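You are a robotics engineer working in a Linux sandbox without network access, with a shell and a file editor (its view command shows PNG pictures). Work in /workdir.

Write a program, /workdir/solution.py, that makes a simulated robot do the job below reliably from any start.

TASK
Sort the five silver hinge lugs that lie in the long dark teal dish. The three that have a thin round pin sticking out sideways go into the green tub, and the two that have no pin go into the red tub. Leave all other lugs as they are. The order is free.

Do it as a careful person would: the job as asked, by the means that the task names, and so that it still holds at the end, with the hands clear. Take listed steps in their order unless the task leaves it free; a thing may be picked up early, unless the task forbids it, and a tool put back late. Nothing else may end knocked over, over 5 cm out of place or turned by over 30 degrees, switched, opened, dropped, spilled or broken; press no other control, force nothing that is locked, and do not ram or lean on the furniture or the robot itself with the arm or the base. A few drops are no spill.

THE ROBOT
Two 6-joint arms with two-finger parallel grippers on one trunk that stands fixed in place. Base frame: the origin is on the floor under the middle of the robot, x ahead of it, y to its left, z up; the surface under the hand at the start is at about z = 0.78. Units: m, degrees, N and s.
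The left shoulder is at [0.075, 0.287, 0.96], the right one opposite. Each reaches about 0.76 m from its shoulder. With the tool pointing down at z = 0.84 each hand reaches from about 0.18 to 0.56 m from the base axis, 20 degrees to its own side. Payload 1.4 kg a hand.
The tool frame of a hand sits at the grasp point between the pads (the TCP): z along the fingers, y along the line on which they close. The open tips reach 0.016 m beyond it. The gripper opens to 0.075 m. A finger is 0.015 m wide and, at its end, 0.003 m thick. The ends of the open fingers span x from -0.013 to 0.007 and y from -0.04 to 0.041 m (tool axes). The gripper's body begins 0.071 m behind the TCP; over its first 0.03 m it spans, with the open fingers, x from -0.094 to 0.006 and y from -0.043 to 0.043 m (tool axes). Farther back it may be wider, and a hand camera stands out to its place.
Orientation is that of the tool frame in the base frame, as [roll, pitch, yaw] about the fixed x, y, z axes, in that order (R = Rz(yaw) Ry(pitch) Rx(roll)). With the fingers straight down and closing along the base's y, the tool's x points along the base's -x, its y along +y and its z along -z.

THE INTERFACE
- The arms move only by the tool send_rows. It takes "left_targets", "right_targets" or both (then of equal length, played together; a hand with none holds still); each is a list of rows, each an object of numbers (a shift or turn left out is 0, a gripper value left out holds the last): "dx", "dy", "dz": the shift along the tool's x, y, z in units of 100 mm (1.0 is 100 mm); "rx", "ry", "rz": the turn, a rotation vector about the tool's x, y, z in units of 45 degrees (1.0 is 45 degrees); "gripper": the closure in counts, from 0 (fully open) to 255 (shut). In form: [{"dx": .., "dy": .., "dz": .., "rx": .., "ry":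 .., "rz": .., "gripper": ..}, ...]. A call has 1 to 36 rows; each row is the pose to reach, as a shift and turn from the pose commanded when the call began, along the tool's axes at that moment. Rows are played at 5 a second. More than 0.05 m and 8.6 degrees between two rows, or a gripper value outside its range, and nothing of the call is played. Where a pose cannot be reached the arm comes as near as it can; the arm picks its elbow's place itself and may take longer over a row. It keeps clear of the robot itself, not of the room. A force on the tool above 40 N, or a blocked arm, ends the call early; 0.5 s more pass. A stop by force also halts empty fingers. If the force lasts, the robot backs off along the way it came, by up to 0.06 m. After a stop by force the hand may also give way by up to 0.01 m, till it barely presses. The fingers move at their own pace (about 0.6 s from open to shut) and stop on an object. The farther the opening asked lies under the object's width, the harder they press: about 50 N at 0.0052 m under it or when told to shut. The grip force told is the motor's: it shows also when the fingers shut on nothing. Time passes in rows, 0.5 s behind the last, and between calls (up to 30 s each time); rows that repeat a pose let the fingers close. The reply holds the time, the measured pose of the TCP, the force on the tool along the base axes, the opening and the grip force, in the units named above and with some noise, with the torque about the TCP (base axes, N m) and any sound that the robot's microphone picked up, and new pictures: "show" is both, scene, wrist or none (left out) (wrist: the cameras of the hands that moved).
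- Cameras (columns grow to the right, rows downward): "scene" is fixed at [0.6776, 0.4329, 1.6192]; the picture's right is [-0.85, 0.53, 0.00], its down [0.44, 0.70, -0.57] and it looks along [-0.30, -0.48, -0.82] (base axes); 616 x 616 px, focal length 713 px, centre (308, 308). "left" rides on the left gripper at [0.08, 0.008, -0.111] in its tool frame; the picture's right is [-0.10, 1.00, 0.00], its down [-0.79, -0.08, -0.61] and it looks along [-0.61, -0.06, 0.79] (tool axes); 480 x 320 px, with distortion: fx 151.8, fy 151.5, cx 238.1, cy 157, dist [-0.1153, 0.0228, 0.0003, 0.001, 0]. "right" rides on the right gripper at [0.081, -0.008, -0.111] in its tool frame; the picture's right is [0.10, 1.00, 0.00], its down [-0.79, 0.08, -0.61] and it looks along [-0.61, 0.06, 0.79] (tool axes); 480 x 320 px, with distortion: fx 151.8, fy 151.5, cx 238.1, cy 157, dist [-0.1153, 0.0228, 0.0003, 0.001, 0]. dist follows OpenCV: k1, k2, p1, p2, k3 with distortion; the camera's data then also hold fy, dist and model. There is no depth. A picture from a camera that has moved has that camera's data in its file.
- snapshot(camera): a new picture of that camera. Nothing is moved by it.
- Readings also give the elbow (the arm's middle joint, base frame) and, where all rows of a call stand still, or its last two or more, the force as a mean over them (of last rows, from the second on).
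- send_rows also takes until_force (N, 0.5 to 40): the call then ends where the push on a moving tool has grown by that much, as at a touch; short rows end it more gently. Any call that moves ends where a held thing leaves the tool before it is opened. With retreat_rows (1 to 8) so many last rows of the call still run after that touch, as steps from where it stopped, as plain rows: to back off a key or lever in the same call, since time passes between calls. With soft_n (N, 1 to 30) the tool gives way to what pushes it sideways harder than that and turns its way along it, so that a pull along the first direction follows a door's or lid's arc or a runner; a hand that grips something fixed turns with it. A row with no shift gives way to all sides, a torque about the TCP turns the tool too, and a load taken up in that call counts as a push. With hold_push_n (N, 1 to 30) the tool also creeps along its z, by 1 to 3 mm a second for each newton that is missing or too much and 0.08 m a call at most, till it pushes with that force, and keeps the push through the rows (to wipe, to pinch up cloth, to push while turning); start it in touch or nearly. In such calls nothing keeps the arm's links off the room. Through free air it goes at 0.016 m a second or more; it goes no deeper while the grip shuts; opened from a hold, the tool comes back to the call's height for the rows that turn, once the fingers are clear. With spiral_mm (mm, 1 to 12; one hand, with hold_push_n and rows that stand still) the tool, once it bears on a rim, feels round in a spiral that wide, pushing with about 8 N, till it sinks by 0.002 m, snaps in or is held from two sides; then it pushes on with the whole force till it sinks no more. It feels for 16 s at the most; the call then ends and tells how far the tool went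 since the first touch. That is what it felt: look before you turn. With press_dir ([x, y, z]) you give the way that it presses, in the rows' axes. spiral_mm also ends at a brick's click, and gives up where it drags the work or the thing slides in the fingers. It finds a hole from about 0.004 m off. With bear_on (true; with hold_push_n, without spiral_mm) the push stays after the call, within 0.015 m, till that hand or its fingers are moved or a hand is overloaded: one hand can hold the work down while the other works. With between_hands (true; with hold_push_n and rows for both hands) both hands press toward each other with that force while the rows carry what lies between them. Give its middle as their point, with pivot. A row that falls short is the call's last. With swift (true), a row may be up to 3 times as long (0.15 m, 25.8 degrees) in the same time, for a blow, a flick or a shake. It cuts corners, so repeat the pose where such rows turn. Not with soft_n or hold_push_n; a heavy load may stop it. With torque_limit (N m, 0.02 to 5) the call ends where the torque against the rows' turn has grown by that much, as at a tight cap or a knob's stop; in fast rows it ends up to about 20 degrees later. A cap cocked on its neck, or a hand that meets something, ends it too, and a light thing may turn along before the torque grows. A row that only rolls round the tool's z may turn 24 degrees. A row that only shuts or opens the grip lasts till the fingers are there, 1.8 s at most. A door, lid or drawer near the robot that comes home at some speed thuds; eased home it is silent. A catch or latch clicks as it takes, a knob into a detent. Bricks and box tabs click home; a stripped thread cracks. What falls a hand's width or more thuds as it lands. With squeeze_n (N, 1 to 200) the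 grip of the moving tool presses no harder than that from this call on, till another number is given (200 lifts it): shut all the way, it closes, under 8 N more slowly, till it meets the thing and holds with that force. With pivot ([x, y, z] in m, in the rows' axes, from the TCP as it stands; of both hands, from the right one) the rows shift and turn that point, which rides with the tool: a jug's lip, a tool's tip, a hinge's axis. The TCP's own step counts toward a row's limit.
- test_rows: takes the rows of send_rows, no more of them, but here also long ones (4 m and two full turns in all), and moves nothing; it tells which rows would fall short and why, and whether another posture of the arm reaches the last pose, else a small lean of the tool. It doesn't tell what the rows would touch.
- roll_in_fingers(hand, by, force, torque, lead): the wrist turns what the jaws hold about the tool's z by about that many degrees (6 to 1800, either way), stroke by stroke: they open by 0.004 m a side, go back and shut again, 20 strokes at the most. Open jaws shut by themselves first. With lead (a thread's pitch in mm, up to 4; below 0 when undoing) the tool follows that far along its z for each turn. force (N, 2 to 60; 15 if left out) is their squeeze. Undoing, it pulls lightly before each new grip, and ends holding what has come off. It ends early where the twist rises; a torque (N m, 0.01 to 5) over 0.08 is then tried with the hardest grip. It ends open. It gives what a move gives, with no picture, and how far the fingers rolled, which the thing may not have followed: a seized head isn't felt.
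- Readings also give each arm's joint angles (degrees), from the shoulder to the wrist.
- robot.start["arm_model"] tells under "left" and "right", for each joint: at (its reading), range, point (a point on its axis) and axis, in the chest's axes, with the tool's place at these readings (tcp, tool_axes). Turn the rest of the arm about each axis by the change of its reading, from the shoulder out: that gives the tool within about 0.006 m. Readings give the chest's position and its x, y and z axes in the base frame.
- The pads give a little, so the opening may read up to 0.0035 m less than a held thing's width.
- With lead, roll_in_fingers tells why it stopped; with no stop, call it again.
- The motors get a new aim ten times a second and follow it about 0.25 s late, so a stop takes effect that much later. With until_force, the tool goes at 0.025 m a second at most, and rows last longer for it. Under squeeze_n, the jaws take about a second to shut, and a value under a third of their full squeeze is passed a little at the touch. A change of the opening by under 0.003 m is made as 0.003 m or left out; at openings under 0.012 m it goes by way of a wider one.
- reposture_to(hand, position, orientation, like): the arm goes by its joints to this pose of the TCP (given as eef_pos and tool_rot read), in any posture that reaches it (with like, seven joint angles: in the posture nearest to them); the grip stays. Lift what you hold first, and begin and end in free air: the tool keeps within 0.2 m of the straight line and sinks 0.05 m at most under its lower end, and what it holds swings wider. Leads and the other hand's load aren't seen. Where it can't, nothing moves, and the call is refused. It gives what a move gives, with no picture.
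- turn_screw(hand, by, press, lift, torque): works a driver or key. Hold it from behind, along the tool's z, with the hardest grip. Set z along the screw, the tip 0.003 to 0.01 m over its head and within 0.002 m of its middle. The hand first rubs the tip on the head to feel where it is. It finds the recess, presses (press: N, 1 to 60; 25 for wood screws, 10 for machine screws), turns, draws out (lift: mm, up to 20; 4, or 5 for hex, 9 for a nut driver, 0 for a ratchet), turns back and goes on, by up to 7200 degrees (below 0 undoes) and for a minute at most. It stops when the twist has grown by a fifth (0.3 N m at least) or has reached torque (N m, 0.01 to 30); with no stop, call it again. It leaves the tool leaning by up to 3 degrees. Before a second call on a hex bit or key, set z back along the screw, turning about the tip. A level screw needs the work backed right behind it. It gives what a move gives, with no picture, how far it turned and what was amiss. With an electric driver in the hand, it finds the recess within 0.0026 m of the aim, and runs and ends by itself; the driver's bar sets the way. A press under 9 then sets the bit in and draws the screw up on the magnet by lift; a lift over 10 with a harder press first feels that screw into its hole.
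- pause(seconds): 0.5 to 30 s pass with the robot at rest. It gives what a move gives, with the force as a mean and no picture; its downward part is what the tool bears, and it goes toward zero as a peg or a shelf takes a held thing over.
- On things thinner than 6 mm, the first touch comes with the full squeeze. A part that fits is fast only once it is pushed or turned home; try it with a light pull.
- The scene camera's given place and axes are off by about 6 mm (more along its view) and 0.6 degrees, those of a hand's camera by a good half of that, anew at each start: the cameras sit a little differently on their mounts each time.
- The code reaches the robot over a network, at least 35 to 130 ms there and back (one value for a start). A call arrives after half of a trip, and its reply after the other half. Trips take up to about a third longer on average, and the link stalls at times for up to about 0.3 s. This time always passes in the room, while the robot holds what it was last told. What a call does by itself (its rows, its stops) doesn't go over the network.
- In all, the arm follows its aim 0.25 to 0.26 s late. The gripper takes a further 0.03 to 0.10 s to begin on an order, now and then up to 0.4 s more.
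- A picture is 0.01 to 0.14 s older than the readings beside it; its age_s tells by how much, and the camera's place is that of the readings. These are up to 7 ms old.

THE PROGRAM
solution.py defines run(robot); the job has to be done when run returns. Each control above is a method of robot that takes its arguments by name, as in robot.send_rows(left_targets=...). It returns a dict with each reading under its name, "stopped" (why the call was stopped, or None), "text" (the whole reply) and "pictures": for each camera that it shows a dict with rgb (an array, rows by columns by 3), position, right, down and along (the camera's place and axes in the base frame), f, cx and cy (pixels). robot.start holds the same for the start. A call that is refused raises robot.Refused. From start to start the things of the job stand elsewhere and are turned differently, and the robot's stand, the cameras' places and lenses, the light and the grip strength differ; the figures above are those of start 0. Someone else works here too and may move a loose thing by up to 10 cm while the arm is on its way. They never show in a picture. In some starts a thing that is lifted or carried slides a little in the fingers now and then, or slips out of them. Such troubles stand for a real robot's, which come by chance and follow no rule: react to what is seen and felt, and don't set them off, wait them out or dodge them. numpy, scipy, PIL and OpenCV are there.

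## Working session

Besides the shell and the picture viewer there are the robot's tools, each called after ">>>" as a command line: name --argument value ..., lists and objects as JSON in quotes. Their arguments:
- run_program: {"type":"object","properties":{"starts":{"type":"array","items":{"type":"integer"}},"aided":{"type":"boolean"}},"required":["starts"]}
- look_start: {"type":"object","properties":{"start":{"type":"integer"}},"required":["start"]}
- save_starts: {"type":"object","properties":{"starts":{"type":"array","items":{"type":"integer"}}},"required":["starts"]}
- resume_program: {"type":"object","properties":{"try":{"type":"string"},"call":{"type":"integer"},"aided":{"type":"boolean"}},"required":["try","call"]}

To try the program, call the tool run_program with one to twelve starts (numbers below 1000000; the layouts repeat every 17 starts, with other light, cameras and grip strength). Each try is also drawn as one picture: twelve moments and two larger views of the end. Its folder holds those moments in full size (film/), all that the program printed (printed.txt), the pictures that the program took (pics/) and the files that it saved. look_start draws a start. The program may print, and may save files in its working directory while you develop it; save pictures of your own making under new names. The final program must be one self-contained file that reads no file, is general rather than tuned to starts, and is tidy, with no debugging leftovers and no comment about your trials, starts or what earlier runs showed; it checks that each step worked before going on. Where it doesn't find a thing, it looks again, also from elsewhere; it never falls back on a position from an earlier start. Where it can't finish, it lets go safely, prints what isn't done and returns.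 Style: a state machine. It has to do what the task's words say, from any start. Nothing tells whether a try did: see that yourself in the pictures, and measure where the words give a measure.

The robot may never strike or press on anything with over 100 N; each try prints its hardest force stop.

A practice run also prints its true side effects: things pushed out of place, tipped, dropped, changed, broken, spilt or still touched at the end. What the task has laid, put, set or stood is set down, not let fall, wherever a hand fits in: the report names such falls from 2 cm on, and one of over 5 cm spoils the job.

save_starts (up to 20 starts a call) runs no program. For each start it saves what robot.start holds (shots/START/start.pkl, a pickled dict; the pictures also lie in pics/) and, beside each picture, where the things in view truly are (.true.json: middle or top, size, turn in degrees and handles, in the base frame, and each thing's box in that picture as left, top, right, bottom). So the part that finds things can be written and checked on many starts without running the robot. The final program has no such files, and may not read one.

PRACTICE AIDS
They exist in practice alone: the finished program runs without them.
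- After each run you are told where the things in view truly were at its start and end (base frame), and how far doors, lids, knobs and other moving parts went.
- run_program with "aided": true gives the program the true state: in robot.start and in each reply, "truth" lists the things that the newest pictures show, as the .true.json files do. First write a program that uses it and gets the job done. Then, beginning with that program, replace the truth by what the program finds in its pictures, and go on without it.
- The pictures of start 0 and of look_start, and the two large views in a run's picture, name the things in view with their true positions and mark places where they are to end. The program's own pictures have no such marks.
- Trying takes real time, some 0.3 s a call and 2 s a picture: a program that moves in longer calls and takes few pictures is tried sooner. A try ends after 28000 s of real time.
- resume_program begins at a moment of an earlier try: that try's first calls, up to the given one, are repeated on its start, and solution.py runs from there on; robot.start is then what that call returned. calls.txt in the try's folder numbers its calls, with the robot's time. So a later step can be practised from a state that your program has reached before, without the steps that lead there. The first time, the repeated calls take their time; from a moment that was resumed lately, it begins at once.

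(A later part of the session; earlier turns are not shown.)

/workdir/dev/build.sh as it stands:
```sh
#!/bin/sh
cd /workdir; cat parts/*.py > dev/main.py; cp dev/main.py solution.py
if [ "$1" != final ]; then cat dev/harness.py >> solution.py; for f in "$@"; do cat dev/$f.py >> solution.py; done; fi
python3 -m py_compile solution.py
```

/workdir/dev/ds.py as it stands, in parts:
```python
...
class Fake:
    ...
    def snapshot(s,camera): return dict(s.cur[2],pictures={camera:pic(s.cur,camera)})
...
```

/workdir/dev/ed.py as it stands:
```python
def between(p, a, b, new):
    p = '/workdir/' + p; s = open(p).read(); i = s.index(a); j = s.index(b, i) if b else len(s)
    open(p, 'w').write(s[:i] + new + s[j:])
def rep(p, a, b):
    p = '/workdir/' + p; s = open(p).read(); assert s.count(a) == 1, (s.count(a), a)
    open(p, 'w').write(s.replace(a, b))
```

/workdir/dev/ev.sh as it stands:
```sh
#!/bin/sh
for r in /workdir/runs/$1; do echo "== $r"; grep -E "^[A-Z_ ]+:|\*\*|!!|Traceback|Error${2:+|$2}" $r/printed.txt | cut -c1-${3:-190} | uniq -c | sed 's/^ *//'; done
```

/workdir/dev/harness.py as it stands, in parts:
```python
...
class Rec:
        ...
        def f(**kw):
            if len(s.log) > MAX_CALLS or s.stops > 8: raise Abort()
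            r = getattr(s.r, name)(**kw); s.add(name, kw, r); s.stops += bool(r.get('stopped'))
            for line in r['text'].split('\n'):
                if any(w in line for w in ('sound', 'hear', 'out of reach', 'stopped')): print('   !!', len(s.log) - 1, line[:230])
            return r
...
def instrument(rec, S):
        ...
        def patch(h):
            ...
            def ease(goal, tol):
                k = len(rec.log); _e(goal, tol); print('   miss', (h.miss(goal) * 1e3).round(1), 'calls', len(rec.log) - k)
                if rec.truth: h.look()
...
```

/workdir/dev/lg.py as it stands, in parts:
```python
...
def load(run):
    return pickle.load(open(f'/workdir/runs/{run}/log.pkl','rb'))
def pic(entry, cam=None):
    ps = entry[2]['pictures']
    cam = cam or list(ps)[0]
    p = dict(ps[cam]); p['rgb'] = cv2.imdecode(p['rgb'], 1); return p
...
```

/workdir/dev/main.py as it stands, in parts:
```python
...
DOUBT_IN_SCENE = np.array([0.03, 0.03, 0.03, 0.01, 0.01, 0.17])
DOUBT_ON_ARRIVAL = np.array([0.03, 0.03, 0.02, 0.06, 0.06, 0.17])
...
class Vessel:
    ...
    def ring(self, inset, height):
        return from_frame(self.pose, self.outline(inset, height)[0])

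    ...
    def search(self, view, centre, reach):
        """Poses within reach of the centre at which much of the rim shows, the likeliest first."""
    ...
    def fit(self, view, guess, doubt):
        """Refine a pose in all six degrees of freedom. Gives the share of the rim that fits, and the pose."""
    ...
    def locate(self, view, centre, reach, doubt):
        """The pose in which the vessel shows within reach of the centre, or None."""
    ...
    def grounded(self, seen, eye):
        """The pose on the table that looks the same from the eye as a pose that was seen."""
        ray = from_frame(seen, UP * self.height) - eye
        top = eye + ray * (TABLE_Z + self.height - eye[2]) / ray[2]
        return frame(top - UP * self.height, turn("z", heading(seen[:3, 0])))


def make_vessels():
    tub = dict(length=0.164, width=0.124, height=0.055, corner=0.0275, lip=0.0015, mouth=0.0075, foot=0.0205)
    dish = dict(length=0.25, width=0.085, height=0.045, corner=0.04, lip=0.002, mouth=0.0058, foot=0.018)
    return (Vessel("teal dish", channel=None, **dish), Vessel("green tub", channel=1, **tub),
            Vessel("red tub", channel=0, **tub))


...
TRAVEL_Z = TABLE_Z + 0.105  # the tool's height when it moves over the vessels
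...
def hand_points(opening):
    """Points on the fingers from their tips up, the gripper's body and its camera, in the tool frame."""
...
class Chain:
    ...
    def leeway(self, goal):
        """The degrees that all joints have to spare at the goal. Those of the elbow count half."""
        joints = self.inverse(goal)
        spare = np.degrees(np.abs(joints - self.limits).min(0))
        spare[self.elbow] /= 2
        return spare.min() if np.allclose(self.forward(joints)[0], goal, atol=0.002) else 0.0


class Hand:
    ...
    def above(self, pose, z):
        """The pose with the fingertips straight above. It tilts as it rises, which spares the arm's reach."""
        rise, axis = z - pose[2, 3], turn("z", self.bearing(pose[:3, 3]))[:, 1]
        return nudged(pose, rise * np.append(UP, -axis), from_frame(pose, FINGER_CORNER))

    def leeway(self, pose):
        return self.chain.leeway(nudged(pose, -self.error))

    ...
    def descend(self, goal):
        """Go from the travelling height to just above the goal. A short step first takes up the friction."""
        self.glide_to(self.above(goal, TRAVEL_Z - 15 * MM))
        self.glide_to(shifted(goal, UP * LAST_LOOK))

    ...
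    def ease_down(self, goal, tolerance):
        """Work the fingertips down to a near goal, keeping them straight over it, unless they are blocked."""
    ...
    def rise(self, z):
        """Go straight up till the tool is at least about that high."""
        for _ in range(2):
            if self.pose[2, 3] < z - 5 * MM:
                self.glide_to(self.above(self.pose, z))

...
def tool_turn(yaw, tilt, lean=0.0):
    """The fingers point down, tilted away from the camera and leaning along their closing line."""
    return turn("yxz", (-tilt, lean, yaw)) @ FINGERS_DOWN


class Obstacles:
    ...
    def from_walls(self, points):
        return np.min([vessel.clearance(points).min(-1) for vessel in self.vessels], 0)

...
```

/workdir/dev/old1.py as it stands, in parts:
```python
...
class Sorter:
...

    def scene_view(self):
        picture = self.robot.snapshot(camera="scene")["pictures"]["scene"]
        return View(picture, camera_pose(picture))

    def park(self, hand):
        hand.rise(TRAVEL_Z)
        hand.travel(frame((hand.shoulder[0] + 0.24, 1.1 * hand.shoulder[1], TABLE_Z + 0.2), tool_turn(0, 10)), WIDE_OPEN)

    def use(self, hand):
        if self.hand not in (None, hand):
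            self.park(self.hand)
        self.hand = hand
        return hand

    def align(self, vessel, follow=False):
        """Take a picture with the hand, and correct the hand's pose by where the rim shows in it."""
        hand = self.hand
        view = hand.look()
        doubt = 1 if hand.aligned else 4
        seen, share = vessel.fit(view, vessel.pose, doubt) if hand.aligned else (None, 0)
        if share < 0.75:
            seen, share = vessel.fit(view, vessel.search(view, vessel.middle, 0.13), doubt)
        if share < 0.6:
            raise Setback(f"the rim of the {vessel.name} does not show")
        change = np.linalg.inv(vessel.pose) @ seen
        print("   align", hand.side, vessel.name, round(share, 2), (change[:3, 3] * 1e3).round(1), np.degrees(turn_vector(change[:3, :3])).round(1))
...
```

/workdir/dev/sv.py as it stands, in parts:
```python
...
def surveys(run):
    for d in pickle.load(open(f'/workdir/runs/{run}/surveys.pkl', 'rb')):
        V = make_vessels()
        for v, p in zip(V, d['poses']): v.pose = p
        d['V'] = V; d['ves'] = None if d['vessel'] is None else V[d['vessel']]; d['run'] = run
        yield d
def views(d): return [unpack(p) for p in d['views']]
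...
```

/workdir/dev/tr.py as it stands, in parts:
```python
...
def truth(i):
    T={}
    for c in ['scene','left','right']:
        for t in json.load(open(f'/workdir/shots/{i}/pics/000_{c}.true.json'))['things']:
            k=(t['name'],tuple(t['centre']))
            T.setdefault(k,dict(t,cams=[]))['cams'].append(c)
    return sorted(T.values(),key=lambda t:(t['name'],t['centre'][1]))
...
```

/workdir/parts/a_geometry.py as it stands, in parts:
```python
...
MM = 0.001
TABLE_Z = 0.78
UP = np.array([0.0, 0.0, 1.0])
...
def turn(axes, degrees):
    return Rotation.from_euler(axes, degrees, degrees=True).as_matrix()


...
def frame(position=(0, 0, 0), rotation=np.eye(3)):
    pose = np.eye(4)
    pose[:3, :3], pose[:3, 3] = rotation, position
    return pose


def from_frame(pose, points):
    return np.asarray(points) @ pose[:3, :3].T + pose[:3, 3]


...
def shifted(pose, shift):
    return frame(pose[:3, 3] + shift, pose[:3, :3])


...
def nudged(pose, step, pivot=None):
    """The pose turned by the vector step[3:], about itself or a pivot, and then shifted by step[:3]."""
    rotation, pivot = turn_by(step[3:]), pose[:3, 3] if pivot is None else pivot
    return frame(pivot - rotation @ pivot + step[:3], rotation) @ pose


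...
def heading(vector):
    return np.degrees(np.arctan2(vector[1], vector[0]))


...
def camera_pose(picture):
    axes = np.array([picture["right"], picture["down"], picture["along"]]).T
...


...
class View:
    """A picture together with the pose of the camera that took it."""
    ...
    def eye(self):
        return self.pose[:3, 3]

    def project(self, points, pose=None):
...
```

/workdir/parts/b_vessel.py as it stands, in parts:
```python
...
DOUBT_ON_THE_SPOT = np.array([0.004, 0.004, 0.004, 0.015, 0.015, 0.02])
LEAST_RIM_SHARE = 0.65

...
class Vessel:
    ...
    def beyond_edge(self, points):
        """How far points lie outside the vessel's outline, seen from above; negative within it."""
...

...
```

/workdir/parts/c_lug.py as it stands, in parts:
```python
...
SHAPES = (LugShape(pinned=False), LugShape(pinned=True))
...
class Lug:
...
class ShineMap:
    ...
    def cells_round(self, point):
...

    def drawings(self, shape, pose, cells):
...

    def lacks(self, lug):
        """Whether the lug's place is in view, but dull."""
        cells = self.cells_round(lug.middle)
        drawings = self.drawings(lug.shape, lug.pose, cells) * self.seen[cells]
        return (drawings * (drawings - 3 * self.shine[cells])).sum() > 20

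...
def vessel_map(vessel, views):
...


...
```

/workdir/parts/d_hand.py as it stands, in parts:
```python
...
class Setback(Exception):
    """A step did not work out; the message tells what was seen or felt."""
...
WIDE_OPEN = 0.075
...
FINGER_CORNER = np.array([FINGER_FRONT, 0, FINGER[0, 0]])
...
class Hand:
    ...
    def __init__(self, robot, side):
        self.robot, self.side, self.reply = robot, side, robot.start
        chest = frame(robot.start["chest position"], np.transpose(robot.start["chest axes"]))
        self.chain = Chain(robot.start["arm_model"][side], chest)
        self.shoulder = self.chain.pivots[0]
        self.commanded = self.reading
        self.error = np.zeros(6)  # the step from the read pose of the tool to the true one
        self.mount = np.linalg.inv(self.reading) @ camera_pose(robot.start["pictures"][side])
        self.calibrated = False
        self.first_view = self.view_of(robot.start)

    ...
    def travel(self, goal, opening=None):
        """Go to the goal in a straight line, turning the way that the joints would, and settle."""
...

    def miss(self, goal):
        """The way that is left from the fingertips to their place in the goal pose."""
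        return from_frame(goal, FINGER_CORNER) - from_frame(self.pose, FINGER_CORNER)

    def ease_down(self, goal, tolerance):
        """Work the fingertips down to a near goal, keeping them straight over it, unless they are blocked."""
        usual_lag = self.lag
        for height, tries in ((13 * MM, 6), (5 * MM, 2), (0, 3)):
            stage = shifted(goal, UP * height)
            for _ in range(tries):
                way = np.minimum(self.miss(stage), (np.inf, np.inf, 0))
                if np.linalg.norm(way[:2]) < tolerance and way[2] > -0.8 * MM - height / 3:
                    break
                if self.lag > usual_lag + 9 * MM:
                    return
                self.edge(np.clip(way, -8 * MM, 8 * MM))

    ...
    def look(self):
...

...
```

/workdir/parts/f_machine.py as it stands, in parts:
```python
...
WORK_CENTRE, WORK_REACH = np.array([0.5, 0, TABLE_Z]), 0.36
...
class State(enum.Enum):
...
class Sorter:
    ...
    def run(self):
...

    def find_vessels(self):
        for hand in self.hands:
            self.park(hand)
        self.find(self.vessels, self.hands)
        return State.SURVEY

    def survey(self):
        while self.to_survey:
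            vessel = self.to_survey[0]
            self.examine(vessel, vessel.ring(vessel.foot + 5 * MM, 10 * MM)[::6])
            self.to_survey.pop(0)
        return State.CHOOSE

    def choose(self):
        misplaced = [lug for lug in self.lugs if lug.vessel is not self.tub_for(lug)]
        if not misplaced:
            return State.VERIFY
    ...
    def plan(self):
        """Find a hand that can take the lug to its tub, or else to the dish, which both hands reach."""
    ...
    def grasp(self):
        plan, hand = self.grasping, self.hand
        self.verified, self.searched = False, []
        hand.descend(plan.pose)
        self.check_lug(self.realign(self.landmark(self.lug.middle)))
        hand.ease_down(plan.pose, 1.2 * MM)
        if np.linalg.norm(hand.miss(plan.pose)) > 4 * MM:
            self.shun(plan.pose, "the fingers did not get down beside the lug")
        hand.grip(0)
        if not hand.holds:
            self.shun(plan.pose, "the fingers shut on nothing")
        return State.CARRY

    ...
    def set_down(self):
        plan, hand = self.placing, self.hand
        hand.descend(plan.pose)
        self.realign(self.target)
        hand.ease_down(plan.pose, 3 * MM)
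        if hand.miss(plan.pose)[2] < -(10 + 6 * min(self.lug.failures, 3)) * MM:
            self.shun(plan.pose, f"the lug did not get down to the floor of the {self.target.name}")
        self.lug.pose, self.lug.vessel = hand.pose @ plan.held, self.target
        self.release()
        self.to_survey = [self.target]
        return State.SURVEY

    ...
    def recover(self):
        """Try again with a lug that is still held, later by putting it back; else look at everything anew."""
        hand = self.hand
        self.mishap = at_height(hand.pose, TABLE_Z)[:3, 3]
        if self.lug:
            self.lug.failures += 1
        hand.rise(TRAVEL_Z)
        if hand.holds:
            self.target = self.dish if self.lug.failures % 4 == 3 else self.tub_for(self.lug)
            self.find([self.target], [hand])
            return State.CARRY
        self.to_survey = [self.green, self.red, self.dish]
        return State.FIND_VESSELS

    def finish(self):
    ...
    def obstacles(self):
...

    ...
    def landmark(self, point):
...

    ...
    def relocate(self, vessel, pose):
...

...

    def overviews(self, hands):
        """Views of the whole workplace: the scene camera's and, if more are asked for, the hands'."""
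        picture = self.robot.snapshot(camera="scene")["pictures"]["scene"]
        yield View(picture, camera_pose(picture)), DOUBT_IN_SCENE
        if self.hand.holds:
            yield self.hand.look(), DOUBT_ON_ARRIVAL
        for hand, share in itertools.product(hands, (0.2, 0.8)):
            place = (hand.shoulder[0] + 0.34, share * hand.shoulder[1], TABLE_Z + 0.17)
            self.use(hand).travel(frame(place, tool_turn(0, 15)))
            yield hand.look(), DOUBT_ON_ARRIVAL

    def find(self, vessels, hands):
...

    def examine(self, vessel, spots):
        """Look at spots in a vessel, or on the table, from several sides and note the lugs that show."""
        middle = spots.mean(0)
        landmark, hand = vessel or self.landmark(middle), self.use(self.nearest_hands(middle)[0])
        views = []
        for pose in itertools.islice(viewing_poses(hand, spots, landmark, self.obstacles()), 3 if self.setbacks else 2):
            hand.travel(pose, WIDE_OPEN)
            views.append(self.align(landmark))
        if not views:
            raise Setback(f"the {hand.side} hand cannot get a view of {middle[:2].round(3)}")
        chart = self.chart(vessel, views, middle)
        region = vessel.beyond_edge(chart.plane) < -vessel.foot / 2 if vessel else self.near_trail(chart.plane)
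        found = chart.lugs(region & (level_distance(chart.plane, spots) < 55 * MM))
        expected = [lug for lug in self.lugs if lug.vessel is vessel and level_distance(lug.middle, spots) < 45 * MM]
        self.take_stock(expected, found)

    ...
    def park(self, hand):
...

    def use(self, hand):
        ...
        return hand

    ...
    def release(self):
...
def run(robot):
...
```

```bash
cd /workdir && dev/ev.sh '010*' '' 200; grep -h 'align' runs/010*/printed.txt | awk '{print $3}' | sort -n | head -12 | tr '\n' ' '; echo; grep -h 'align' runs/010*/printed.txt | awk '{print $NF}' | sort -rn | head -14 | tr '\n' ' '; echo; grep -h '\[grasp' runs/010*/printed.txt | awk '{print $NF}' | sort | uniq -c | tr '\n' ' '
```

```text
== /workdir/runs/010_start14
== /workdir/runs/010_start15
== /workdir/runs/010_start16
== /workdir/runs/010_start17
== /workdir/runs/010_start18
1 CARRY: the red tub is no longer where it was
1 INSPECT: the teal dish is no longer where it was
1 SURVEY: the teal dish is no longer where it was
1    ** MISREAD n-0 [ 36.2 -10.6   4.9] -95 g119 m0.93 hinge lug 0
== /workdir/runs/010_start19
== /workdir/runs/010_start20
== /workdir/runs/010_start21
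== /workdir/runs/010_start22
== /workdir/runs/010_start23
1 GRASP: the lug is no longer where it was
== /workdir/runs/010_start24
1 GRASP: the fingers did not get down beside the lug
== /workdir/runs/010_start25
0.8 0.82 0.82 0.83 0.83 0.84 0.84 0.84 0.84 0.85 0.85 0.85 
39 36 29 27 24 21 21 21 20 20 19 19 18 18 
      1 0.0086       8 0.0087      20 0.0088       7 0.0089      18 0.009       1 0.0091       1 0.0097       2 0.0098       1 0.0099       1 0.0102 
```

```bash
cd /workdir && export OMP_NUM_THREADS=1; grep -E 'align|^[A-Z]|find_v' runs/010_start18/printed.txt | sed -n '1,32p' | cut -c1-100; grep -B7 'GRASP:' runs/010_start2[34]/printed.txt | cut -d- -f2- | cut -c1-220
```

```text
[find_vessels 0-5 cpu=2.5] 
   align r 1.0 [ 12.1 -18.7  -0.8  -3.1   0.7   2.5] off 29
   align r 1.0 [-0.6  3.5  1.4 -0.1  0.7 -0.1] off 4
   align l 1.0 [11.5  0.3  1.9  0.9  3.5  1.2] off 6
   align l 1.0 [-0.2  0.8 -5.8  1.1 -1.2 -0.6] off 4
   align l 0.99 [-1.7  1.9 -1.3 -0.6  0.6 -0.1] off 3
   align l 0.83 [ 1.4  0.5  1.1 -0.2 -0.   0.1] off 2
   align l 1.0 [-19.2   8.2   1.8   0.   -0.2  -2.3] off 21
   align l 1.0 [ 1.1  2.  -0.5 -1.  -0.  -0. ] off 2
   align l 0.97 [ 1.   1.8 -0.1  0.6  0.3  0.5] off 3
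   align l 0.94 [-1.9 -1.4  1.1 -1.2 -0.4 -0.2] off 5
   align l 0.99 [ 16.6 -12.7   0.1   2.5  -1.9   2.1] off 24
   align l 0.99 [ 1.7 -2.2  1.9 -1.5  3.1  0.2] off 7
   align r 0.99 [ 3.3 -7.6 -6.8 -0.7 -0.6  0. ] off 10
   align r 0.91 [ 1.9 -0.2  1.  -0.2  0.3 -0.3] off 1
CARRY: the red tub is no longer where it was
   align r 0.99 [-25.5  22.7   0.6   1.9   2.   -1.2] off 39
   align r 1.0 [0.7 0.8 0.8 0.1 0.2 0.2] off 1
   align r 0.97 [-1.3 -2.3 -0.8 -0.1 -0.2 -0.3] off 3
   align r 0.99 [-0.4  3.5 -0.6  0.5  0.5  0.1] off 5
   align r 0.99 [-2.3  1.   3.8  0.4  0.   0. ] off 3
INSPECT: the teal dish is no longer where it was
[find_vessels 97-103 cpu=2.1] 
   align l 0.98 [-17.5  13.5  -0.   -0.6  -0.9  -2.3] off 19
   align l 0.96 [-0.1  0.9 -2.7 -0.4 -0.3  0.3] off 1
   align l 1.0 [-2.2  1.8  3.2  0.4  0.4 -0.4] off 4
   align r 0.98 [ 3.1 -4.5 -3.1 -0.5 -0.6  0.1] off 7
   align r 1.0 [-1.   4.2 -0.6  0.2  0.6  0.2] off 5
   align r 0.99 [-2.8 -0.4  3.8  0.2  0.1 -0.5] off 2
SURVEY: the teal dish is no longer where it was
[find_vessels 118-124 cpu=2.0] 
   align l 0.98 [ 2.9 -2.2 -4.   0.9 -0.3  0.1] off 4
   align l 0.99 [ 1.3 -2.6  0.4  0.5  1.4  0.2] off 2
   seen teal dish P+22 [-9.1  0.6  5. ] -1 g255 m0.98 ; n-7 [-50.8  -0.3   5.3] 0 g218 m0.98
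[inspect 51-55 cpu=11.0] 
[plan 55-55 cpu=2.3] n-16 [-50.8  -0.3   5.3] 0 g224 m0.98 | right [0.3335 0.0454 0.8048] [-17.   0.  91.] open 0.0227 lw30 clear 10.5 -> red tub
   align r 0.99 [ 3.3 -6.9  1.   2.8 -0.6 -0.6] off 4
[approach 55-59 cpu=0.1] 
   align r 0.89 [-1.4  7.1 -2.5 -1.5 -0.1  0.6] off 6
runs/010_start23/printed.txt:GRASP: the lug is no longer where it was
-
   seen teal dish P+17 [-8.7  0.7  4.5] -0 g248 m0.97 ; n-12 [33.1  0.8  4.2] 1 g216 m0.98
[inspect 84-89 cpu=3.0] 
[plan 89-89 cpu=2.5] P+27 [-8.7  0.7  4.5] -0 g202 m0.96 | left [0.3257 0.037  0.805 ] [-24.   0.   0.] open 0.0215 lw26 clear 8.6 -> green tub
   align l 0.93 [ 3.7  3.4 -4.3 -0.9  0.6  1.2] off 4
[approach 89-92 cpu=0.1] 
   align l 0.96 [ 1.9  0.2  1.3  0.3 -0.2  0.2] off 2
   miss [ 1.1 -1.6  3.5] calls 6
runs/010_start24/printed.txt:GRASP: the fingers did not get down beside the lug
```

```bash
cd /workdir && export OMP_NUM_THREADS=1; python3 - <<'E'
import sys; sys.path.insert(0,'dev')
from sv import *; import lg
L=lg.load('010_start18'); p=lg.pic(L[3],'scene'); v=View(p,camera_pose(p)); ims=[p['rgb'].copy()]
d=make_vessels()[0]
for g in d.search(v,WORK_CENTRE,WORK_REACH)+[frame((.39,0,.78),turn('z',90))]:
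    s,q=d.fit(v,g,DOUBT_IN_SCENE); print(g[:3,3],round(heading(g[:3,0])),round(s,2),q[:3,3])
d.pose=q
for x in v.project(d.ring(.004,.045))[::2]: cv2.circle(ims[0],tuple(np.rint(x).astype(int)),0,(255,255,0))
col=[]
for s in surveys('010_start23'):
    if 55<s['call']<64:
        v=views(s)[0]; im=v.rgb.astype(np.uint8); im[~v.clear,2]=120
        for x in v.project(from_frame(s['lug'][1],SHAPES[0].corners))[::5]: cv2.circle(im,tuple(np.rint(x).astype(int)),0,(255,0,0))
        col.append(cv2.resize(im[20:174,110:370],None,fx=2,fy=2))
cv2.imwrite('dev/z.png',np.hstack([ims[0],np.vstack(col)])[...,::-1])
E
grep -c 'find_vessels 0-3' runs/010*/printed.txt | tr '\n' ' '; python3 dev/lg.py t 010_start23 56 63
```

```text
[0.654 0.358 0.78 ] -87 0.5 [0.6586 0.371  0.748 ]
[0.656 0.196 0.78 ] 87 0.49 [0.6284 0.1893 0.826 ]
[ 0.328 -0.13   0.78 ] 45 0.35 [ 0.3292 -0.1094  0.7575]
[0.548 0.36  0.78 ] -60 0.29 [0.5723 0.3792 0.7828]
[0.578 0.144 0.78 ] 6 0.37 [0.5863 0.1822 0.7523]
[0.582 0.358 0.78 ] -21 0.33 [0.6143 0.4106 0.792 ]
[0.39 0.   0.78] 90 0.38 [0.3756 0.0092 0.7809]
runs/010_start14/printed.txt:1 runs/010_start15/printed.txt:1 runs/010_start16/printed.txt:1 runs/010_start17/printed.txt:1 runs/010_start18/printed.txt:0 runs/010_start19/printed.txt:1 runs/010_start20/printed.txt:1 runs/010_start21/printed.txt:1 runs/010_start22/printed.txt:1 runs/010_start23/printed.txt:1 runs/010_start24/printed.txt:1 runs/010_start25/printed.txt:1 56 approach send l 13 [179.4011 205.5469 -75.7235] [0.3094, 0.3345, 0.9777] [-179.8, 10.1, 179.3] F [4.8, -1.4, 2.3] w 0.0749 0.1 [-7.6, -4.2, 0.0, 108.2, 66.0, 88.4, -8.1]
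57 approach send r 17 [ -1.983  375.8458  94.0006] [0.3431, 0.0378, 0.886] [-179.6, 20.2, -92.6] F [0.2, -0.4, 0.2] w 0.0749 0.1 [48.9, 32.1, 0.0, 84.3, 47.2, 77.9, -36.7]
58 approach snap r   None None F None w None None None
59 approach send r 1 [0. 0. 0.] [0.3429, 0.0381, 0.886] [-179.5, 20.2, -92.4] F [-2.5, -2.3, 0.1] w 0.0227 0.0 [48.9, 32.2, 0.0, 84.3, 47.3, 77.9, -36.9]
60 grasp send r 2 [-2.8963  4.8354 20.1328] [0.338, 0.0496, 0.8683] [179.5, 17.3, -91.7] F [-5.9, -8.5, -2.1] w 0.0227 0.1 [50.8, 37.1, 0.0, 80.1, 49.3, 79.1, -36.3]
61 grasp send r 4 [13.2334 -1.8295 41.3435] [0.3392, 0.0482, 0.8257] [176.7, 13.3, -92.6] F [-1.6, -0.8, 0.6] w 0.0227 0.1 [50.6, 44.3, 0.0, 77.5, 49.4, 79.4, -36.3]
62 grasp snap r   None None F None w None None None
```

View /workdir/dev/z.png

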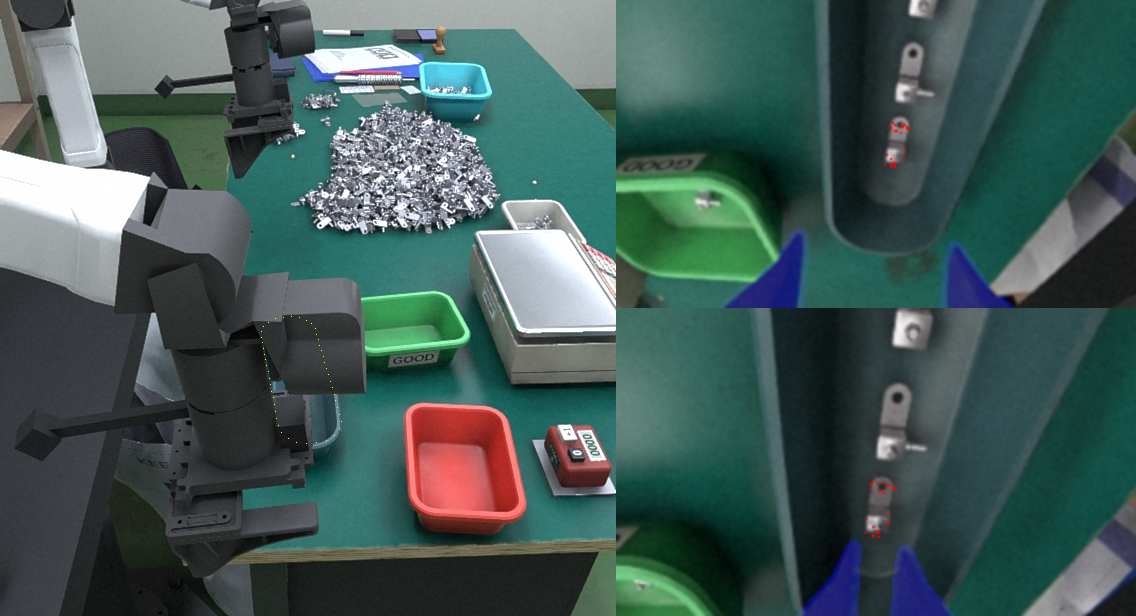

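```bash
cd /workdir && export OMP_NUM_THREADS=1 OPENBLAS_NUM_THREADS=1; python3 - <<'E'
import sys; sys.path.insert(0,'/workdir/dev')
from ed import *
p='parts/f_machine.py'
between(p,'    def find_vessels(self','    def survey(self','''    def find_vessels(self):
        """Find the dish and the tubs or, with a lug in the hand, the vessel that it is to go into."""
        self.aligned.clear()
        missing = [self.target] if self.hand.holds else list(self.vessels)
        for view, doubt in self.overviews():
            for vessel in list(missing):
                seen = vessel.locate(view, WORK_CENTRE, WORK_REACH, doubt)
                if seen is not None:
                    self.relocate(vessel, vessel.grounded(seen, view.eye))
                    missing.remove(vessel)
            if not missing:
                self.trail += list(self.dish.ring(self.dish.foot, 0)[::8, :2])
                return State.CARRY if self.hand.holds else State.SURVEY
        raise Setback(f"the {missing[0].name} is not to be seen")

''')
rep(p,'''            self.find([self.target], [hand])
            return State.CARRY
        self.to_survey = [self.green, self.red, self.dish]
''','''        else:
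            self.to_survey = [self.green, self.red, self.dish]
''')
between(p,'    def overviews(self','    def examine(self','''    def scene_view(self):
        picture = self.robot.snapshot(camera="scene")["pictures"]["scene"]
        return View(picture, camera_pose(picture))

    def overviews(self):
        """Views of the whole workplace, one after another: with the arms here or there, then from the hands."""
        if self.hand.holds:
            hands = [self.hand]
            yield self.scene_view(), DOUBT_IN_SCENE
            yield self.hand.look(), DOUBT_ON_ARRIVAL
        else:
            hands = sorted(self.hands, key=lambda hand: hand is not self.hand)
            for hand in hands:
                hand.travel(hand.home, WIDE_OPEN)
            first = self.scene_view()
            for hand in hands:
                self.park(hand)
            yield first, DOUBT_IN_SCENE
            yield self.scene_view(), DOUBT_IN_SCENE
        for hand, share in itertools.product(hands, (0.2, 0.8)):
            place = (hand.shoulder[0] + 0.34, share * hand.shoulder[1], TABLE_Z + 0.17)
            self.use(hand).travel(frame(place, tool_turn(0, 15)))
            yield hand.look(), DOUBT_ON_ARRIVAL

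''')
rep(p,'''        if np.linalg.norm(hand.miss(plan.pose)) > 4 * MM:
''','''        if np.linalg.norm(hand.way_down(plan.pose)) > 4 * MM:
''')
rep(p,'hand.miss(plan.pose)[2]','hand.way_down(plan.pose)[2]')
p='parts/d_hand.py'
between(p,'    def miss(self','    def ease_down','''    def way_down(self, goal):
        """The way that is left from the fingertips to their place in the goal pose, but never upward."""
        way = from_frame(goal, FINGER_CORNER) - from_frame(self.pose, FINGER_CORNER)
        return way - UP * max(way[2], 0)

''')
rep(p,'np.minimum(self.miss(stage), (np.inf, np.inf, 0))','self.way_down(stage)')
rep(p,'        self.commanded = self.reading\n        self.error','        self.home = self.commanded = self.reading\n        self.error')
rep('dev/harness.py','h.miss(goal)','(from_frame(goal, FINGER_CORNER) - from_frame(h.pose, FINGER_CORNER))')
E
dev/build.sh; cat > dev/lk.py <<'E'
from sv import *
R = []
for r in sorted(glob.glob('runs/009*') + glob.glob('runs/01*')):
  for d in surveys(r[5:]):
    if len(d['views']) == 1 and d['ves']:
        l = Lug(SHAPES[d['lug'][0]], d['lug'][1], d['ves']); M = vessel_map(d['ves'], views(d)); c = M.cells_round(l.middle); D = M.drawings(l.shape, l.pose, c) * M.seen[c]
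        R.append(((D * M.shine[c]).sum() / ((D * D).sum() + 1e-3), (D * D).sum(), r[5:], d['call']))
for x in sorted(R)[:8]: print(x)
E
python3 dev/lk.py
cat > dev/tsc.py <<'E'
from sv import *
from tr import truth
from multiprocessing import Pool
def one(i):
    p = pickle.load(open(f'shots/{i}/start.pkl', 'rb'))['pictures']['scene']; v = View(p, camera_pose(p)); T = truth(i); out = f'{i} {v.eye.round(2)}'
    for ves, nm in zip(make_vessels(), ('dish', 'good tub', 'scrap tub')):
        t = [t for t in T if nm in t['name']][0]
        fits = [ves.fit(v, g, DOUBT_IN_SCENE) for g in ves.search(v, WORK_CENTRE, WORK_REACH)]
        err = [(s, np.linalg.norm(ves.grounded(q, v.eye)[:2, 3] - t['centre'][:2]) * 1e3, abs((heading(q[:3, 0]) - t['yaw'] + 90) % 180 - 90)) for s, q in fits]
        good = max([e for e in err if e[1] < 30 and e[2] < 6] + [(0, 0, 0)]); bad = max([e for e in err if not (e[1] < 30 and e[2] < 6)] + [(0, 0, 0)])
        out += f' | {good[0]:.2f} {good[1]:.0f}mm false {bad[0]:.2f}' + (' !!' if bad[0] > .6 or good[0] < .7 else '')
    return out
if __name__ == '__main__': print(*Pool(2).map(one, range(int(sys.argv[1]), int(sys.argv[2]))), sep='\n')
E
python3 dev/tsc.py 0 37 > dev/o.txt; grep '!!' dev/o.txt; grep -o '[0-9]*mm' dev/o.txt | sort -rn | head -5
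```

```text
(np.float32(0.0), np.float32(0.0), '009_start12', 249)
(np.float32(0.0), np.float32(0.0), '010_start22', 55)
(np.float32(0.2339258), np.float32(2.7198706), '010_start24', 95)
(np.float32(0.28088933), np.float32(243.8815), '010_start23', 62)
(np.float32(0.3440344), np.float32(229.72127), '010_start14', 60)
(np.float32(0.38977206), np.float32(238.17365), '010_start23', 58)
(np.float32(0.4289076), np.float32(257.09256), '009_start12', 119)
(np.float32(0.44080618), np.float32(189.2966), '010_start21', 61)
5 [0.6  0.76 1.42] | 0.91 15mm false 0.36 | 1.00 13mm false 0.65 !! | 0.98 16mm false 0.52
12 [0.91 0.03 1.56] | 0.67 18mm false 0.32 !! | 1.00 14mm false 0.58 | 1.00 13mm false 0.51
14 [0.64 0.63 1.66] | 0.81 13mm false 0.49 | 1.00 8mm false 0.55 | 0.98 14mm false 0.60 !!
17 [ 0.81 -0.55  1.42] | 0.92 16mm false 0.38 | 1.00 14mm false 0.65 !! | 1.00 13mm false 0.47
26 [0.99 0.24 1.51] | 0.90 1mm false 0.50 | 0.99 2mm false 0.62 !! | 0.97 2mm false 0.46
28 [0.42 0.93 1.92] | 0.93 23mm false 0.66 !! | 1.00 21mm false 0.55 | 1.00 24mm false 0.47
33 [ 1.06 -0.08  1.38] | 0.81 7mm false 0.37 | 0.82 3mm false 0.27 | 0.82 10mm false 0.62 !!
35 [1.13 0.16 1.47] | 0.90 17mm false 0.56 | 0.95 13mm false 0.49 | 0.96 17mm false 0.68 !!
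24mm
23mm
23mm
21mm
21mm
```

```bash
cd /workdir && sed -i 's/LEAST_RIM_SHARE = 0.65/LEAST_RIM_SHARE = 0.72/' parts/b_vessel.py && sed -i 's/drawings - 3 \* self.shine/drawings - 8 * self.shine/' parts/c_lug.py && cat > dev/fake.py <<'E'

# practice: put one lug on the table behind the program's back, and spoil its idea of where the vessels are
MAX_CALLS = 900
def main(S):
    rng = np.random.default_rng(int(S.robot.start['pictures']['scene']['rgb'].sum())); todo = {'table': 2, 'shift': 2}
    _carry = S.carry
    def carry():
        h = S.hand
        if todo['table'] and rng.random() < .6:
            todo['table'] -= 1; h.rise(TRAVEL_Z); p = S.grasping.pose
            for _ in range(2000):
                d = np.r_[rng.uniform(-.1, .1, 2), -.004]; q = shifted(p, d)
                if np.linalg.norm(d) < .1 and d[0] > -.075 and S.dish.beyond_edge(S.lug.points + d).min() > .008 and S.obstacles().from_walls(np.vstack([from_frame(q, hand_points(.02)), S.lug.points + d])) > .006 and S.landmark(q[:3, 3]).beyond_edge(q[:3, 3]) > 0 and h.leeway(q) > 6: break
            else: return _carry()
            h.travel(h.above(q, TRAVEL_Z)); h.descend(q); h.ease_down(q, .003); S.release(); print('   ** PRACTICE MOVE', d)
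            raise Setback('practice move')
        return _carry()
    S.carry = carry
    for n in ('inspect', 'approach', 'carry'):
        def wrap(f, n=n):
            def g():
                if todo['shift'] and rng.random() < .2:
                    todo['shift'] -= 1; v = S.target if n == 'carry' else S.dish
                    d = np.r_[rng.uniform(-.04, 0), rng.choice([-1, 1]) * rng.uniform(.015, .1), 0, 0, 0, rng.uniform(-.2, .2)]
                    new = nudged(v.pose, d)
                    if n == 'approach' and S.lug.vessel is v: S.grasping.pose = new @ np.linalg.inv(v.pose) @ S.grasping.pose
                    S.relocate(v, new); print('   ** PRACTICE SHIFT', n, v.name, d)
                return f()
            return g
        setattr(S, n, wrap(getattr(S, n)))
    S.run()
E
dev/build.sh fake
```

```text
(no output)
```

>>> run_program --starts '[26,27,28,35]' --aided true

```text
start 26: the program ran to its end; ended at 1227 s after 516 calls; force stops 0; side effects: none; picture: runs/011_start26/film.png
truly, at the start (base frame, m): hinge lug middle [0.435, 0.134, 0.792], turned -90.0 degrees; good tub middle [0.597, 0.162, 0.807], turned -110.0 degrees; hinge lug middle [0.435, 0.05, 0.792], turned -90.0 degrees; hinge lug middle [0.435, -0.034, 0.792], turned -90.0 degrees; pinless hinge lug middle [0.44, 0.092, 0.792], turned -90.0 degrees; scrap tub middle [0.598, -0.039, 0.807], turned 3.0 degrees; pinless hinge lug middle [0.44, 0.008, 0.792], turned -90.0 degrees; dark teal weighing dish middle [0.44, 0.05, 0.802], turned -90.0 degrees; hinge lug middle [0.488, 0.511, 0.808], turned 158.0 degrees
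truly, at the end (base frame, m): hinge lug middle [0.62, 0.18, 0.792], turned -93.0 degrees; good tub middle [0.597, 0.162, 0.807], turned -110.0 degrees; hinge lug middle [0.587, 0.155, 0.792], turned -105.0 degrees; hinge lug middle [0.593, 0.114, 0.792], turned -104.0 degrees; pinless hinge lug middle [0.604, -0.03, 0.792], turned -22.0 degrees; scrap tub middle [0.598, -0.039, 0.807], turned 3.0 degrees; pinless hinge lug middle [0.587, -0.049, 0.792], turned -92.0 degrees; hinge lug middle [0.488, 0.511, 0.808], turned 158.0 degrees; hinge lug middle [0.494, 0.514, 0.802], turned 34.0 degrees; hinge lug middle [0.497, 0.503, 0.781], turned -154.0 degrees; hinge lug middle [0.491, 0.537, 0.808], turned 80.0 degrees; hinge lug middle [0.512, 0.513, 0.814], turned 107.0 degrees; hinge lug middle [0.48, 0.526, 0.781], turned 114.0 degrees; hinge lug middle [0.532, 0.487, 0.806], turned -125.0 degrees; hinge lug middle [0.532, 0.485, 0.796], turned 138.0 degrees; hinge lug middle [0.519, 0.501, 0.793], turned -81.0 degrees
truly, parts that move: count key slides from 0 (shut) to 5 (open) mm: -0 at the start, -0 to -0 on the way, -0 at the end; reset key slides from 0 (shut) to 5 (open) mm: -0 at the start, -0 to -0 on the way, -0 at the end
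                                                                                                                                                                                                                                                                                                                                                                                                                                                                                                                                                                                                                                                                                                                                                                                                                                                                                                                                                                                                                                                                                                                                                                                                                                                                                                                                                                                                                                                                                                                                                                                                                                                                                                                                                                                                                                                                                                                                                                                                                                                                                                                                                                                                                                                                                                                                                                                                                                                                 
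END setbacks 4 [(True, 'green tub'), (False, 'red tub'), (True, 'green tub'), (True, 'green tub'), (False, 'red tub')] 1817s real

start 27: the program ran to its end; ended at 665 s after 385 calls; force stops 1, the hardest at 40 N; side effects: none; picture: runs/011_start27/film.png
truly, at the start (base frame, m): hinge lug middle [0.335, 0.134, 0.792], turned -90.0 degrees; good tub middle [0.504, 0.219, 0.807], turned 66.0 degrees; hinge lug middle [0.335, 0.05, 0.792], turned -90.0 degrees; hinge lug middle [0.335, -0.034, 0.792], turned -90.0 degrees; pinless hinge lug middle [0.34, 0.092, 0.792], turned -90.0 degrees; scrap tub middle [0.504, -0.105, 0.807], turned -75.0 degrees; pinless hinge lug middle [0.34, 0.008, 0.792], turned -90.0 degrees; dark teal weighing dish middle [0.34, 0.05, 0.802], turned -90.0 degrees; reset key middle [0.648, -0.098, 0.826], slid to -0.0 (shut 0.0, open 0.005); count key middle [0.648, -0.066, 0.826], slid to -0.0 (shut 0.0, open 0.005); tub tally counter middle [0.66, -0.08, 0.801], turned -90.0 degrees; hinge lug middle [0.432, 0.485, 0.796], turned 138.0 degrees; hinge lug middle [0.432, 0.487, 0.806], turned -125.0 degrees; hinge lug middle [0.388, 0.511, 0.808], turned 158.0 degrees; hinge lug middle [0.412, 0.513, 0.814], turned 107.0 degrees; hinge lug middle [0.394, 0.514, 0.802], turned 34.0 degrees
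truly, at the end (base frame, m): hinge lug middle [0.494, 0.212, 0.792], turned -92.0 degrees; good tub middle [0.504, 0.219, 0.807], turned 66.0 degrees; hinge lug middle [0.495, 0.248, 0.792], turned -98.0 degrees; pinless hinge lug middle [0.496, -0.103, 0.792], turned -91.0 degrees; scrap tub middle [0.504, -0.105, 0.807], turned -75.0 degrees; pinless hinge lug middle [0.518, -0.134, 0.792], turned -89.0 degrees; hinge lug middle [0.388, 0.511, 0.808], turned 158.0 degrees; hinge lug middle [0.412, 0.513, 0.814], turned 107.0 degrees; hinge lug middle [0.432, 0.487, 0.806], turned -125.0 degrees; hinge lug middle [0.394, 0.514, 0.802], turned 34.0 degrees; hinge lug middle [0.432, 0.485, 0.796], turned 138.0 degrees; hinge lug middle [0.397, 0.503, 0.781], turned -154.0 degrees; hinge lug middle [0.419, 0.501, 0.793], turned -81.0 degrees; hinge lug middle [0.38, 0.527, 0.781], turned 114.0 degrees; hinge lug middle [0.432, 0.494, 0.785], turned -127.0 degrees; hinge lug middle [0.446, 0.493, 0.795], turned 113.0 degrees
truly, parts that move: reset key slides from 0 (shut) to 5 (open) mm: -0 at the start, -0 to -0 on the way, -0 at the end; count key slides from 0 (shut) to 5 (open) mm: -0 at the start, -0 to -0 on the way, -0 at the end
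                                                                                                                                                                                                                                                                                                                                                                                                                                                                                                                                                                                                                                                                                                                                                                                                                                                                                                                                                                                                                                                                                                                                                                                                                                                                                                                                                                                                                                                                                                                                                                                                                                                                                                                                                                                                                                                                                                                                                                                                                                                                                                                                                                                                                                                                                                                                                                                                                                                                  
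END setbacks 3 [(True, 'green tub'), (True, 'green tub'), (True, 'green tub'), (False, 'red tub'), (False, 'red tub')] 936s real

start 28: the program ran to its end; ended at 1081 s after 506 calls; force stops 0; side effects: none; picture: runs/011_start28/film.png
truly, at the start (base frame, m): hinge lug middle [0.385, 0.084, 0.792], turned -90.0 degrees; good tub middle [0.535, 0.086, 0.807], turned -175.0 degrees; hinge lug middle [0.385, 0.0, 0.792], turned -90.0 degrees; hinge lug middle [0.385, -0.084, 0.792], turned -90.0 degrees; pinless hinge lug middle [0.39, 0.042, 0.792], turned -90.0 degrees; scrap tub middle [0.555, -0.119, 0.807], turned -76.0 degrees; pinless hinge lug middle [0.39, -0.042, 0.792], turned -90.0 degrees; dark teal weighing dish middle [0.39, 0.0, 0.802], turned -90.0 degrees; hinge lug middle [0.44, 0.487, 0.808], turned 80.0 degrees; hinge lug middle [0.438, 0.461, 0.808], turned 158.0 degrees; mirrored hinge lug middle [0.398, 0.534, 0.788], turned -172.0 degrees; hinge lug middle [0.444, 0.464, 0.802], turned 34.0 degrees; hinge lug middle [0.43, 0.477, 0.781], turned 114.0 degrees; hinge lug middle [0.439, 0.518, 0.8], turned 131.0 degrees; hinge lug middle [0.429, 0.53, 0.793], turned -19.0 degrees; hinge lug middle [0.462, 0.463, 0.814], turned 107.0 degrees
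truly, at the end (base frame, m): hinge lug middle [0.556, 0.086, 0.792], turned -135.0 degrees; good tub middle [0.535, 0.086, 0.807], turned -175.0 degrees; hinge lug middle [0.529, 0.076, 0.792], turned -75.0 degrees; hinge lug middle [0.483, -0.032, 0.79], turned -104.0 degrees; pinless hinge lug middle [0.55, -0.119, 0.792], turned -89.0 degrees; scrap tub middle [0.555, -0.119, 0.807], turned -76.0 degrees; pinless hinge lug middle [0.466, -0.028, 0.788], turned -89.0 degrees; hinge lug middle [0.438, 0.461, 0.808], turned 158.0 degrees; hinge lug middle [0.444, 0.464, 0.802], turned 34.0 degrees; hinge lug middle [0.44, 0.487, 0.808], turned 80.0 degrees; hinge lug middle [0.462, 0.463, 0.814], turned 107.0 degrees; hinge lug middle [0.447, 0.453, 0.781], turned -154.0 degrees; hinge lug middle [0.43, 0.477, 0.781], turned 114.0 degrees; hinge lug middle [0.482, 0.437, 0.806], turned -125.0 degrees; hinge lug middle [0.469, 0.451, 0.793], turned -81.0 degrees; hinge lug middle [0.482, 0.435, 0.796], turned 138.0 degrees
truly, parts that move: count key slides from 0 (shut) to 5 (open) mm: -0 at the start, -0 to -0 on the way, -0 at the end; reset key slides from 0 (shut) to 5 (open) mm: -0 at the start, -0 to -0 on the way, -0 at the end; seven key slides from 0 (shut) to 2 (open) mm: -0 at the start, -0 to -0 on the way, -0 at the end
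                                                                                                                                                                                                                                                                                                                                                                                                                                                                                                                                                                                                                                                                                                                                                                                                                                                                                                                                                                                                                                                                                                                                                                                                                                                                                                                                                                                                                                                                                                                                                                                                                                                                                                                                                                                                                                                                                                                                                                                                                                                                                                                                                                                                                                                                                                                                                                                                                                                                                                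         
END setbacks 26 [(True, 'green tub'), (False, 'red tub'), (True, 'green tub')] 1712s real

start 35: the program ran to its end; ended at 1373 s after 657 calls; force stops 0; side effects: dish teal was pushed out of place; picture: runs/011_start35/film.png
truly, at the start (base frame, m): hinge lug middle [0.385, 0.084, 0.792], turned -90.0 degrees; good tub middle [0.538, 0.099, 0.807], turned -173.0 degrees; hinge lug middle [0.385, 0.0, 0.792], turned -90.0 degrees; hinge lug middle [0.385, -0.084, 0.792], turned -90.0 degrees; pinless hinge lug middle [0.39, 0.042, 0.792], turned -90.0 degrees; scrap tub middle [0.563, -0.151, 0.807], turned -96.0 degrees; pinless hinge lug middle [0.39, -0.042, 0.792], turned -90.0 degrees; hinge lug middle [0.44, 0.487, 0.808], turned 80.0 degrees; hinge lug middle [0.438, 0.461, 0.808], turned 158.0 degrees; mirrored hinge lug middle [0.398, 0.534, 0.788], turned -172.0 degrees; hinge lug middle [0.444, 0.464, 0.802], turned 34.0 degrees; hinge lug middle [0.43, 0.477, 0.781], turned 114.0 degrees; hinge lug middle [0.462, 0.463, 0.814], turned 107.0 degrees; hinge lug middle [0.439, 0.518, 0.8], turned 131.0 degrees; dark teal weighing dish middle [0.39, 0.0, 0.802], turned -90.0 degrees; hinge lug middle [0.462, 0.495, 0.803], turned 97.0 degrees
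truly, at the end (base frame, m): hinge lug middle [0.574, 0.043, 0.794], turned -8.0 degrees; good tub middle [0.554, 0.058, 0.807], turned -170.0 degrees; hinge lug middle [0.532, 0.057, 0.792], turned -91.0 degrees; hinge lug middle [0.571, 0.052, 0.792], turned -90.0 degrees; pinless hinge lug middle [0.56, -0.159, 0.792], turned -93.0 degrees; scrap tub middle [0.566, -0.151, 0.807], turned -98.0 degrees; pinless hinge lug middle [0.553, -0.123, 0.792], turned -97.0 degrees; hinge lug middle [0.438, 0.461, 0.808], turned 158.0 degrees; hinge lug middle [0.444, 0.464, 0.802], turned 34.0 degrees; hinge lug middle [0.462, 0.463, 0.814], turned 107.0 degrees; hinge lug middle [0.44, 0.487, 0.808], turned 80.0 degrees; hinge lug middle [0.447, 0.453, 0.781], turned -154.0 degrees; hinge lug middle [0.43, 0.477, 0.781], turned 114.0 degrees; hinge lug middle [0.482, 0.437, 0.806], turned -125.0 degrees; hinge lug middle [0.482, 0.435, 0.796], turned 138.0 degrees; hinge lug middle [0.469, 0.451, 0.793], turned -81.0 degrees
truly, parts that move: count key slides from 0 (shut) to 5 (open) mm: -0 at the start, -0 to -0 on the way, -0 at the end; reset key slides from 0 (shut) to 5 (open) mm: -0 at the start, -0 to -0 on the way, -0 at the end
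                                                                                                                                                                                                                                                                                                                                                                                                                                                                                                                                                                                                                                                                                                                                                                                                                                                                                                                                                                                                                                                                                                                                                                                                                                                                                                                                                                                                                                                                                                                                                                                                                                                                                                                                                                                                                                                                                                                                                                                                                                                                                                                                                                                                                                                                                                                                                                                                                                                                
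END setbacks 10 [(True, 'green tub'), (True, 'green tub'), (False, 'red tub'), (False, 'red tub'), (True, 'green tub')] 1950s real
```

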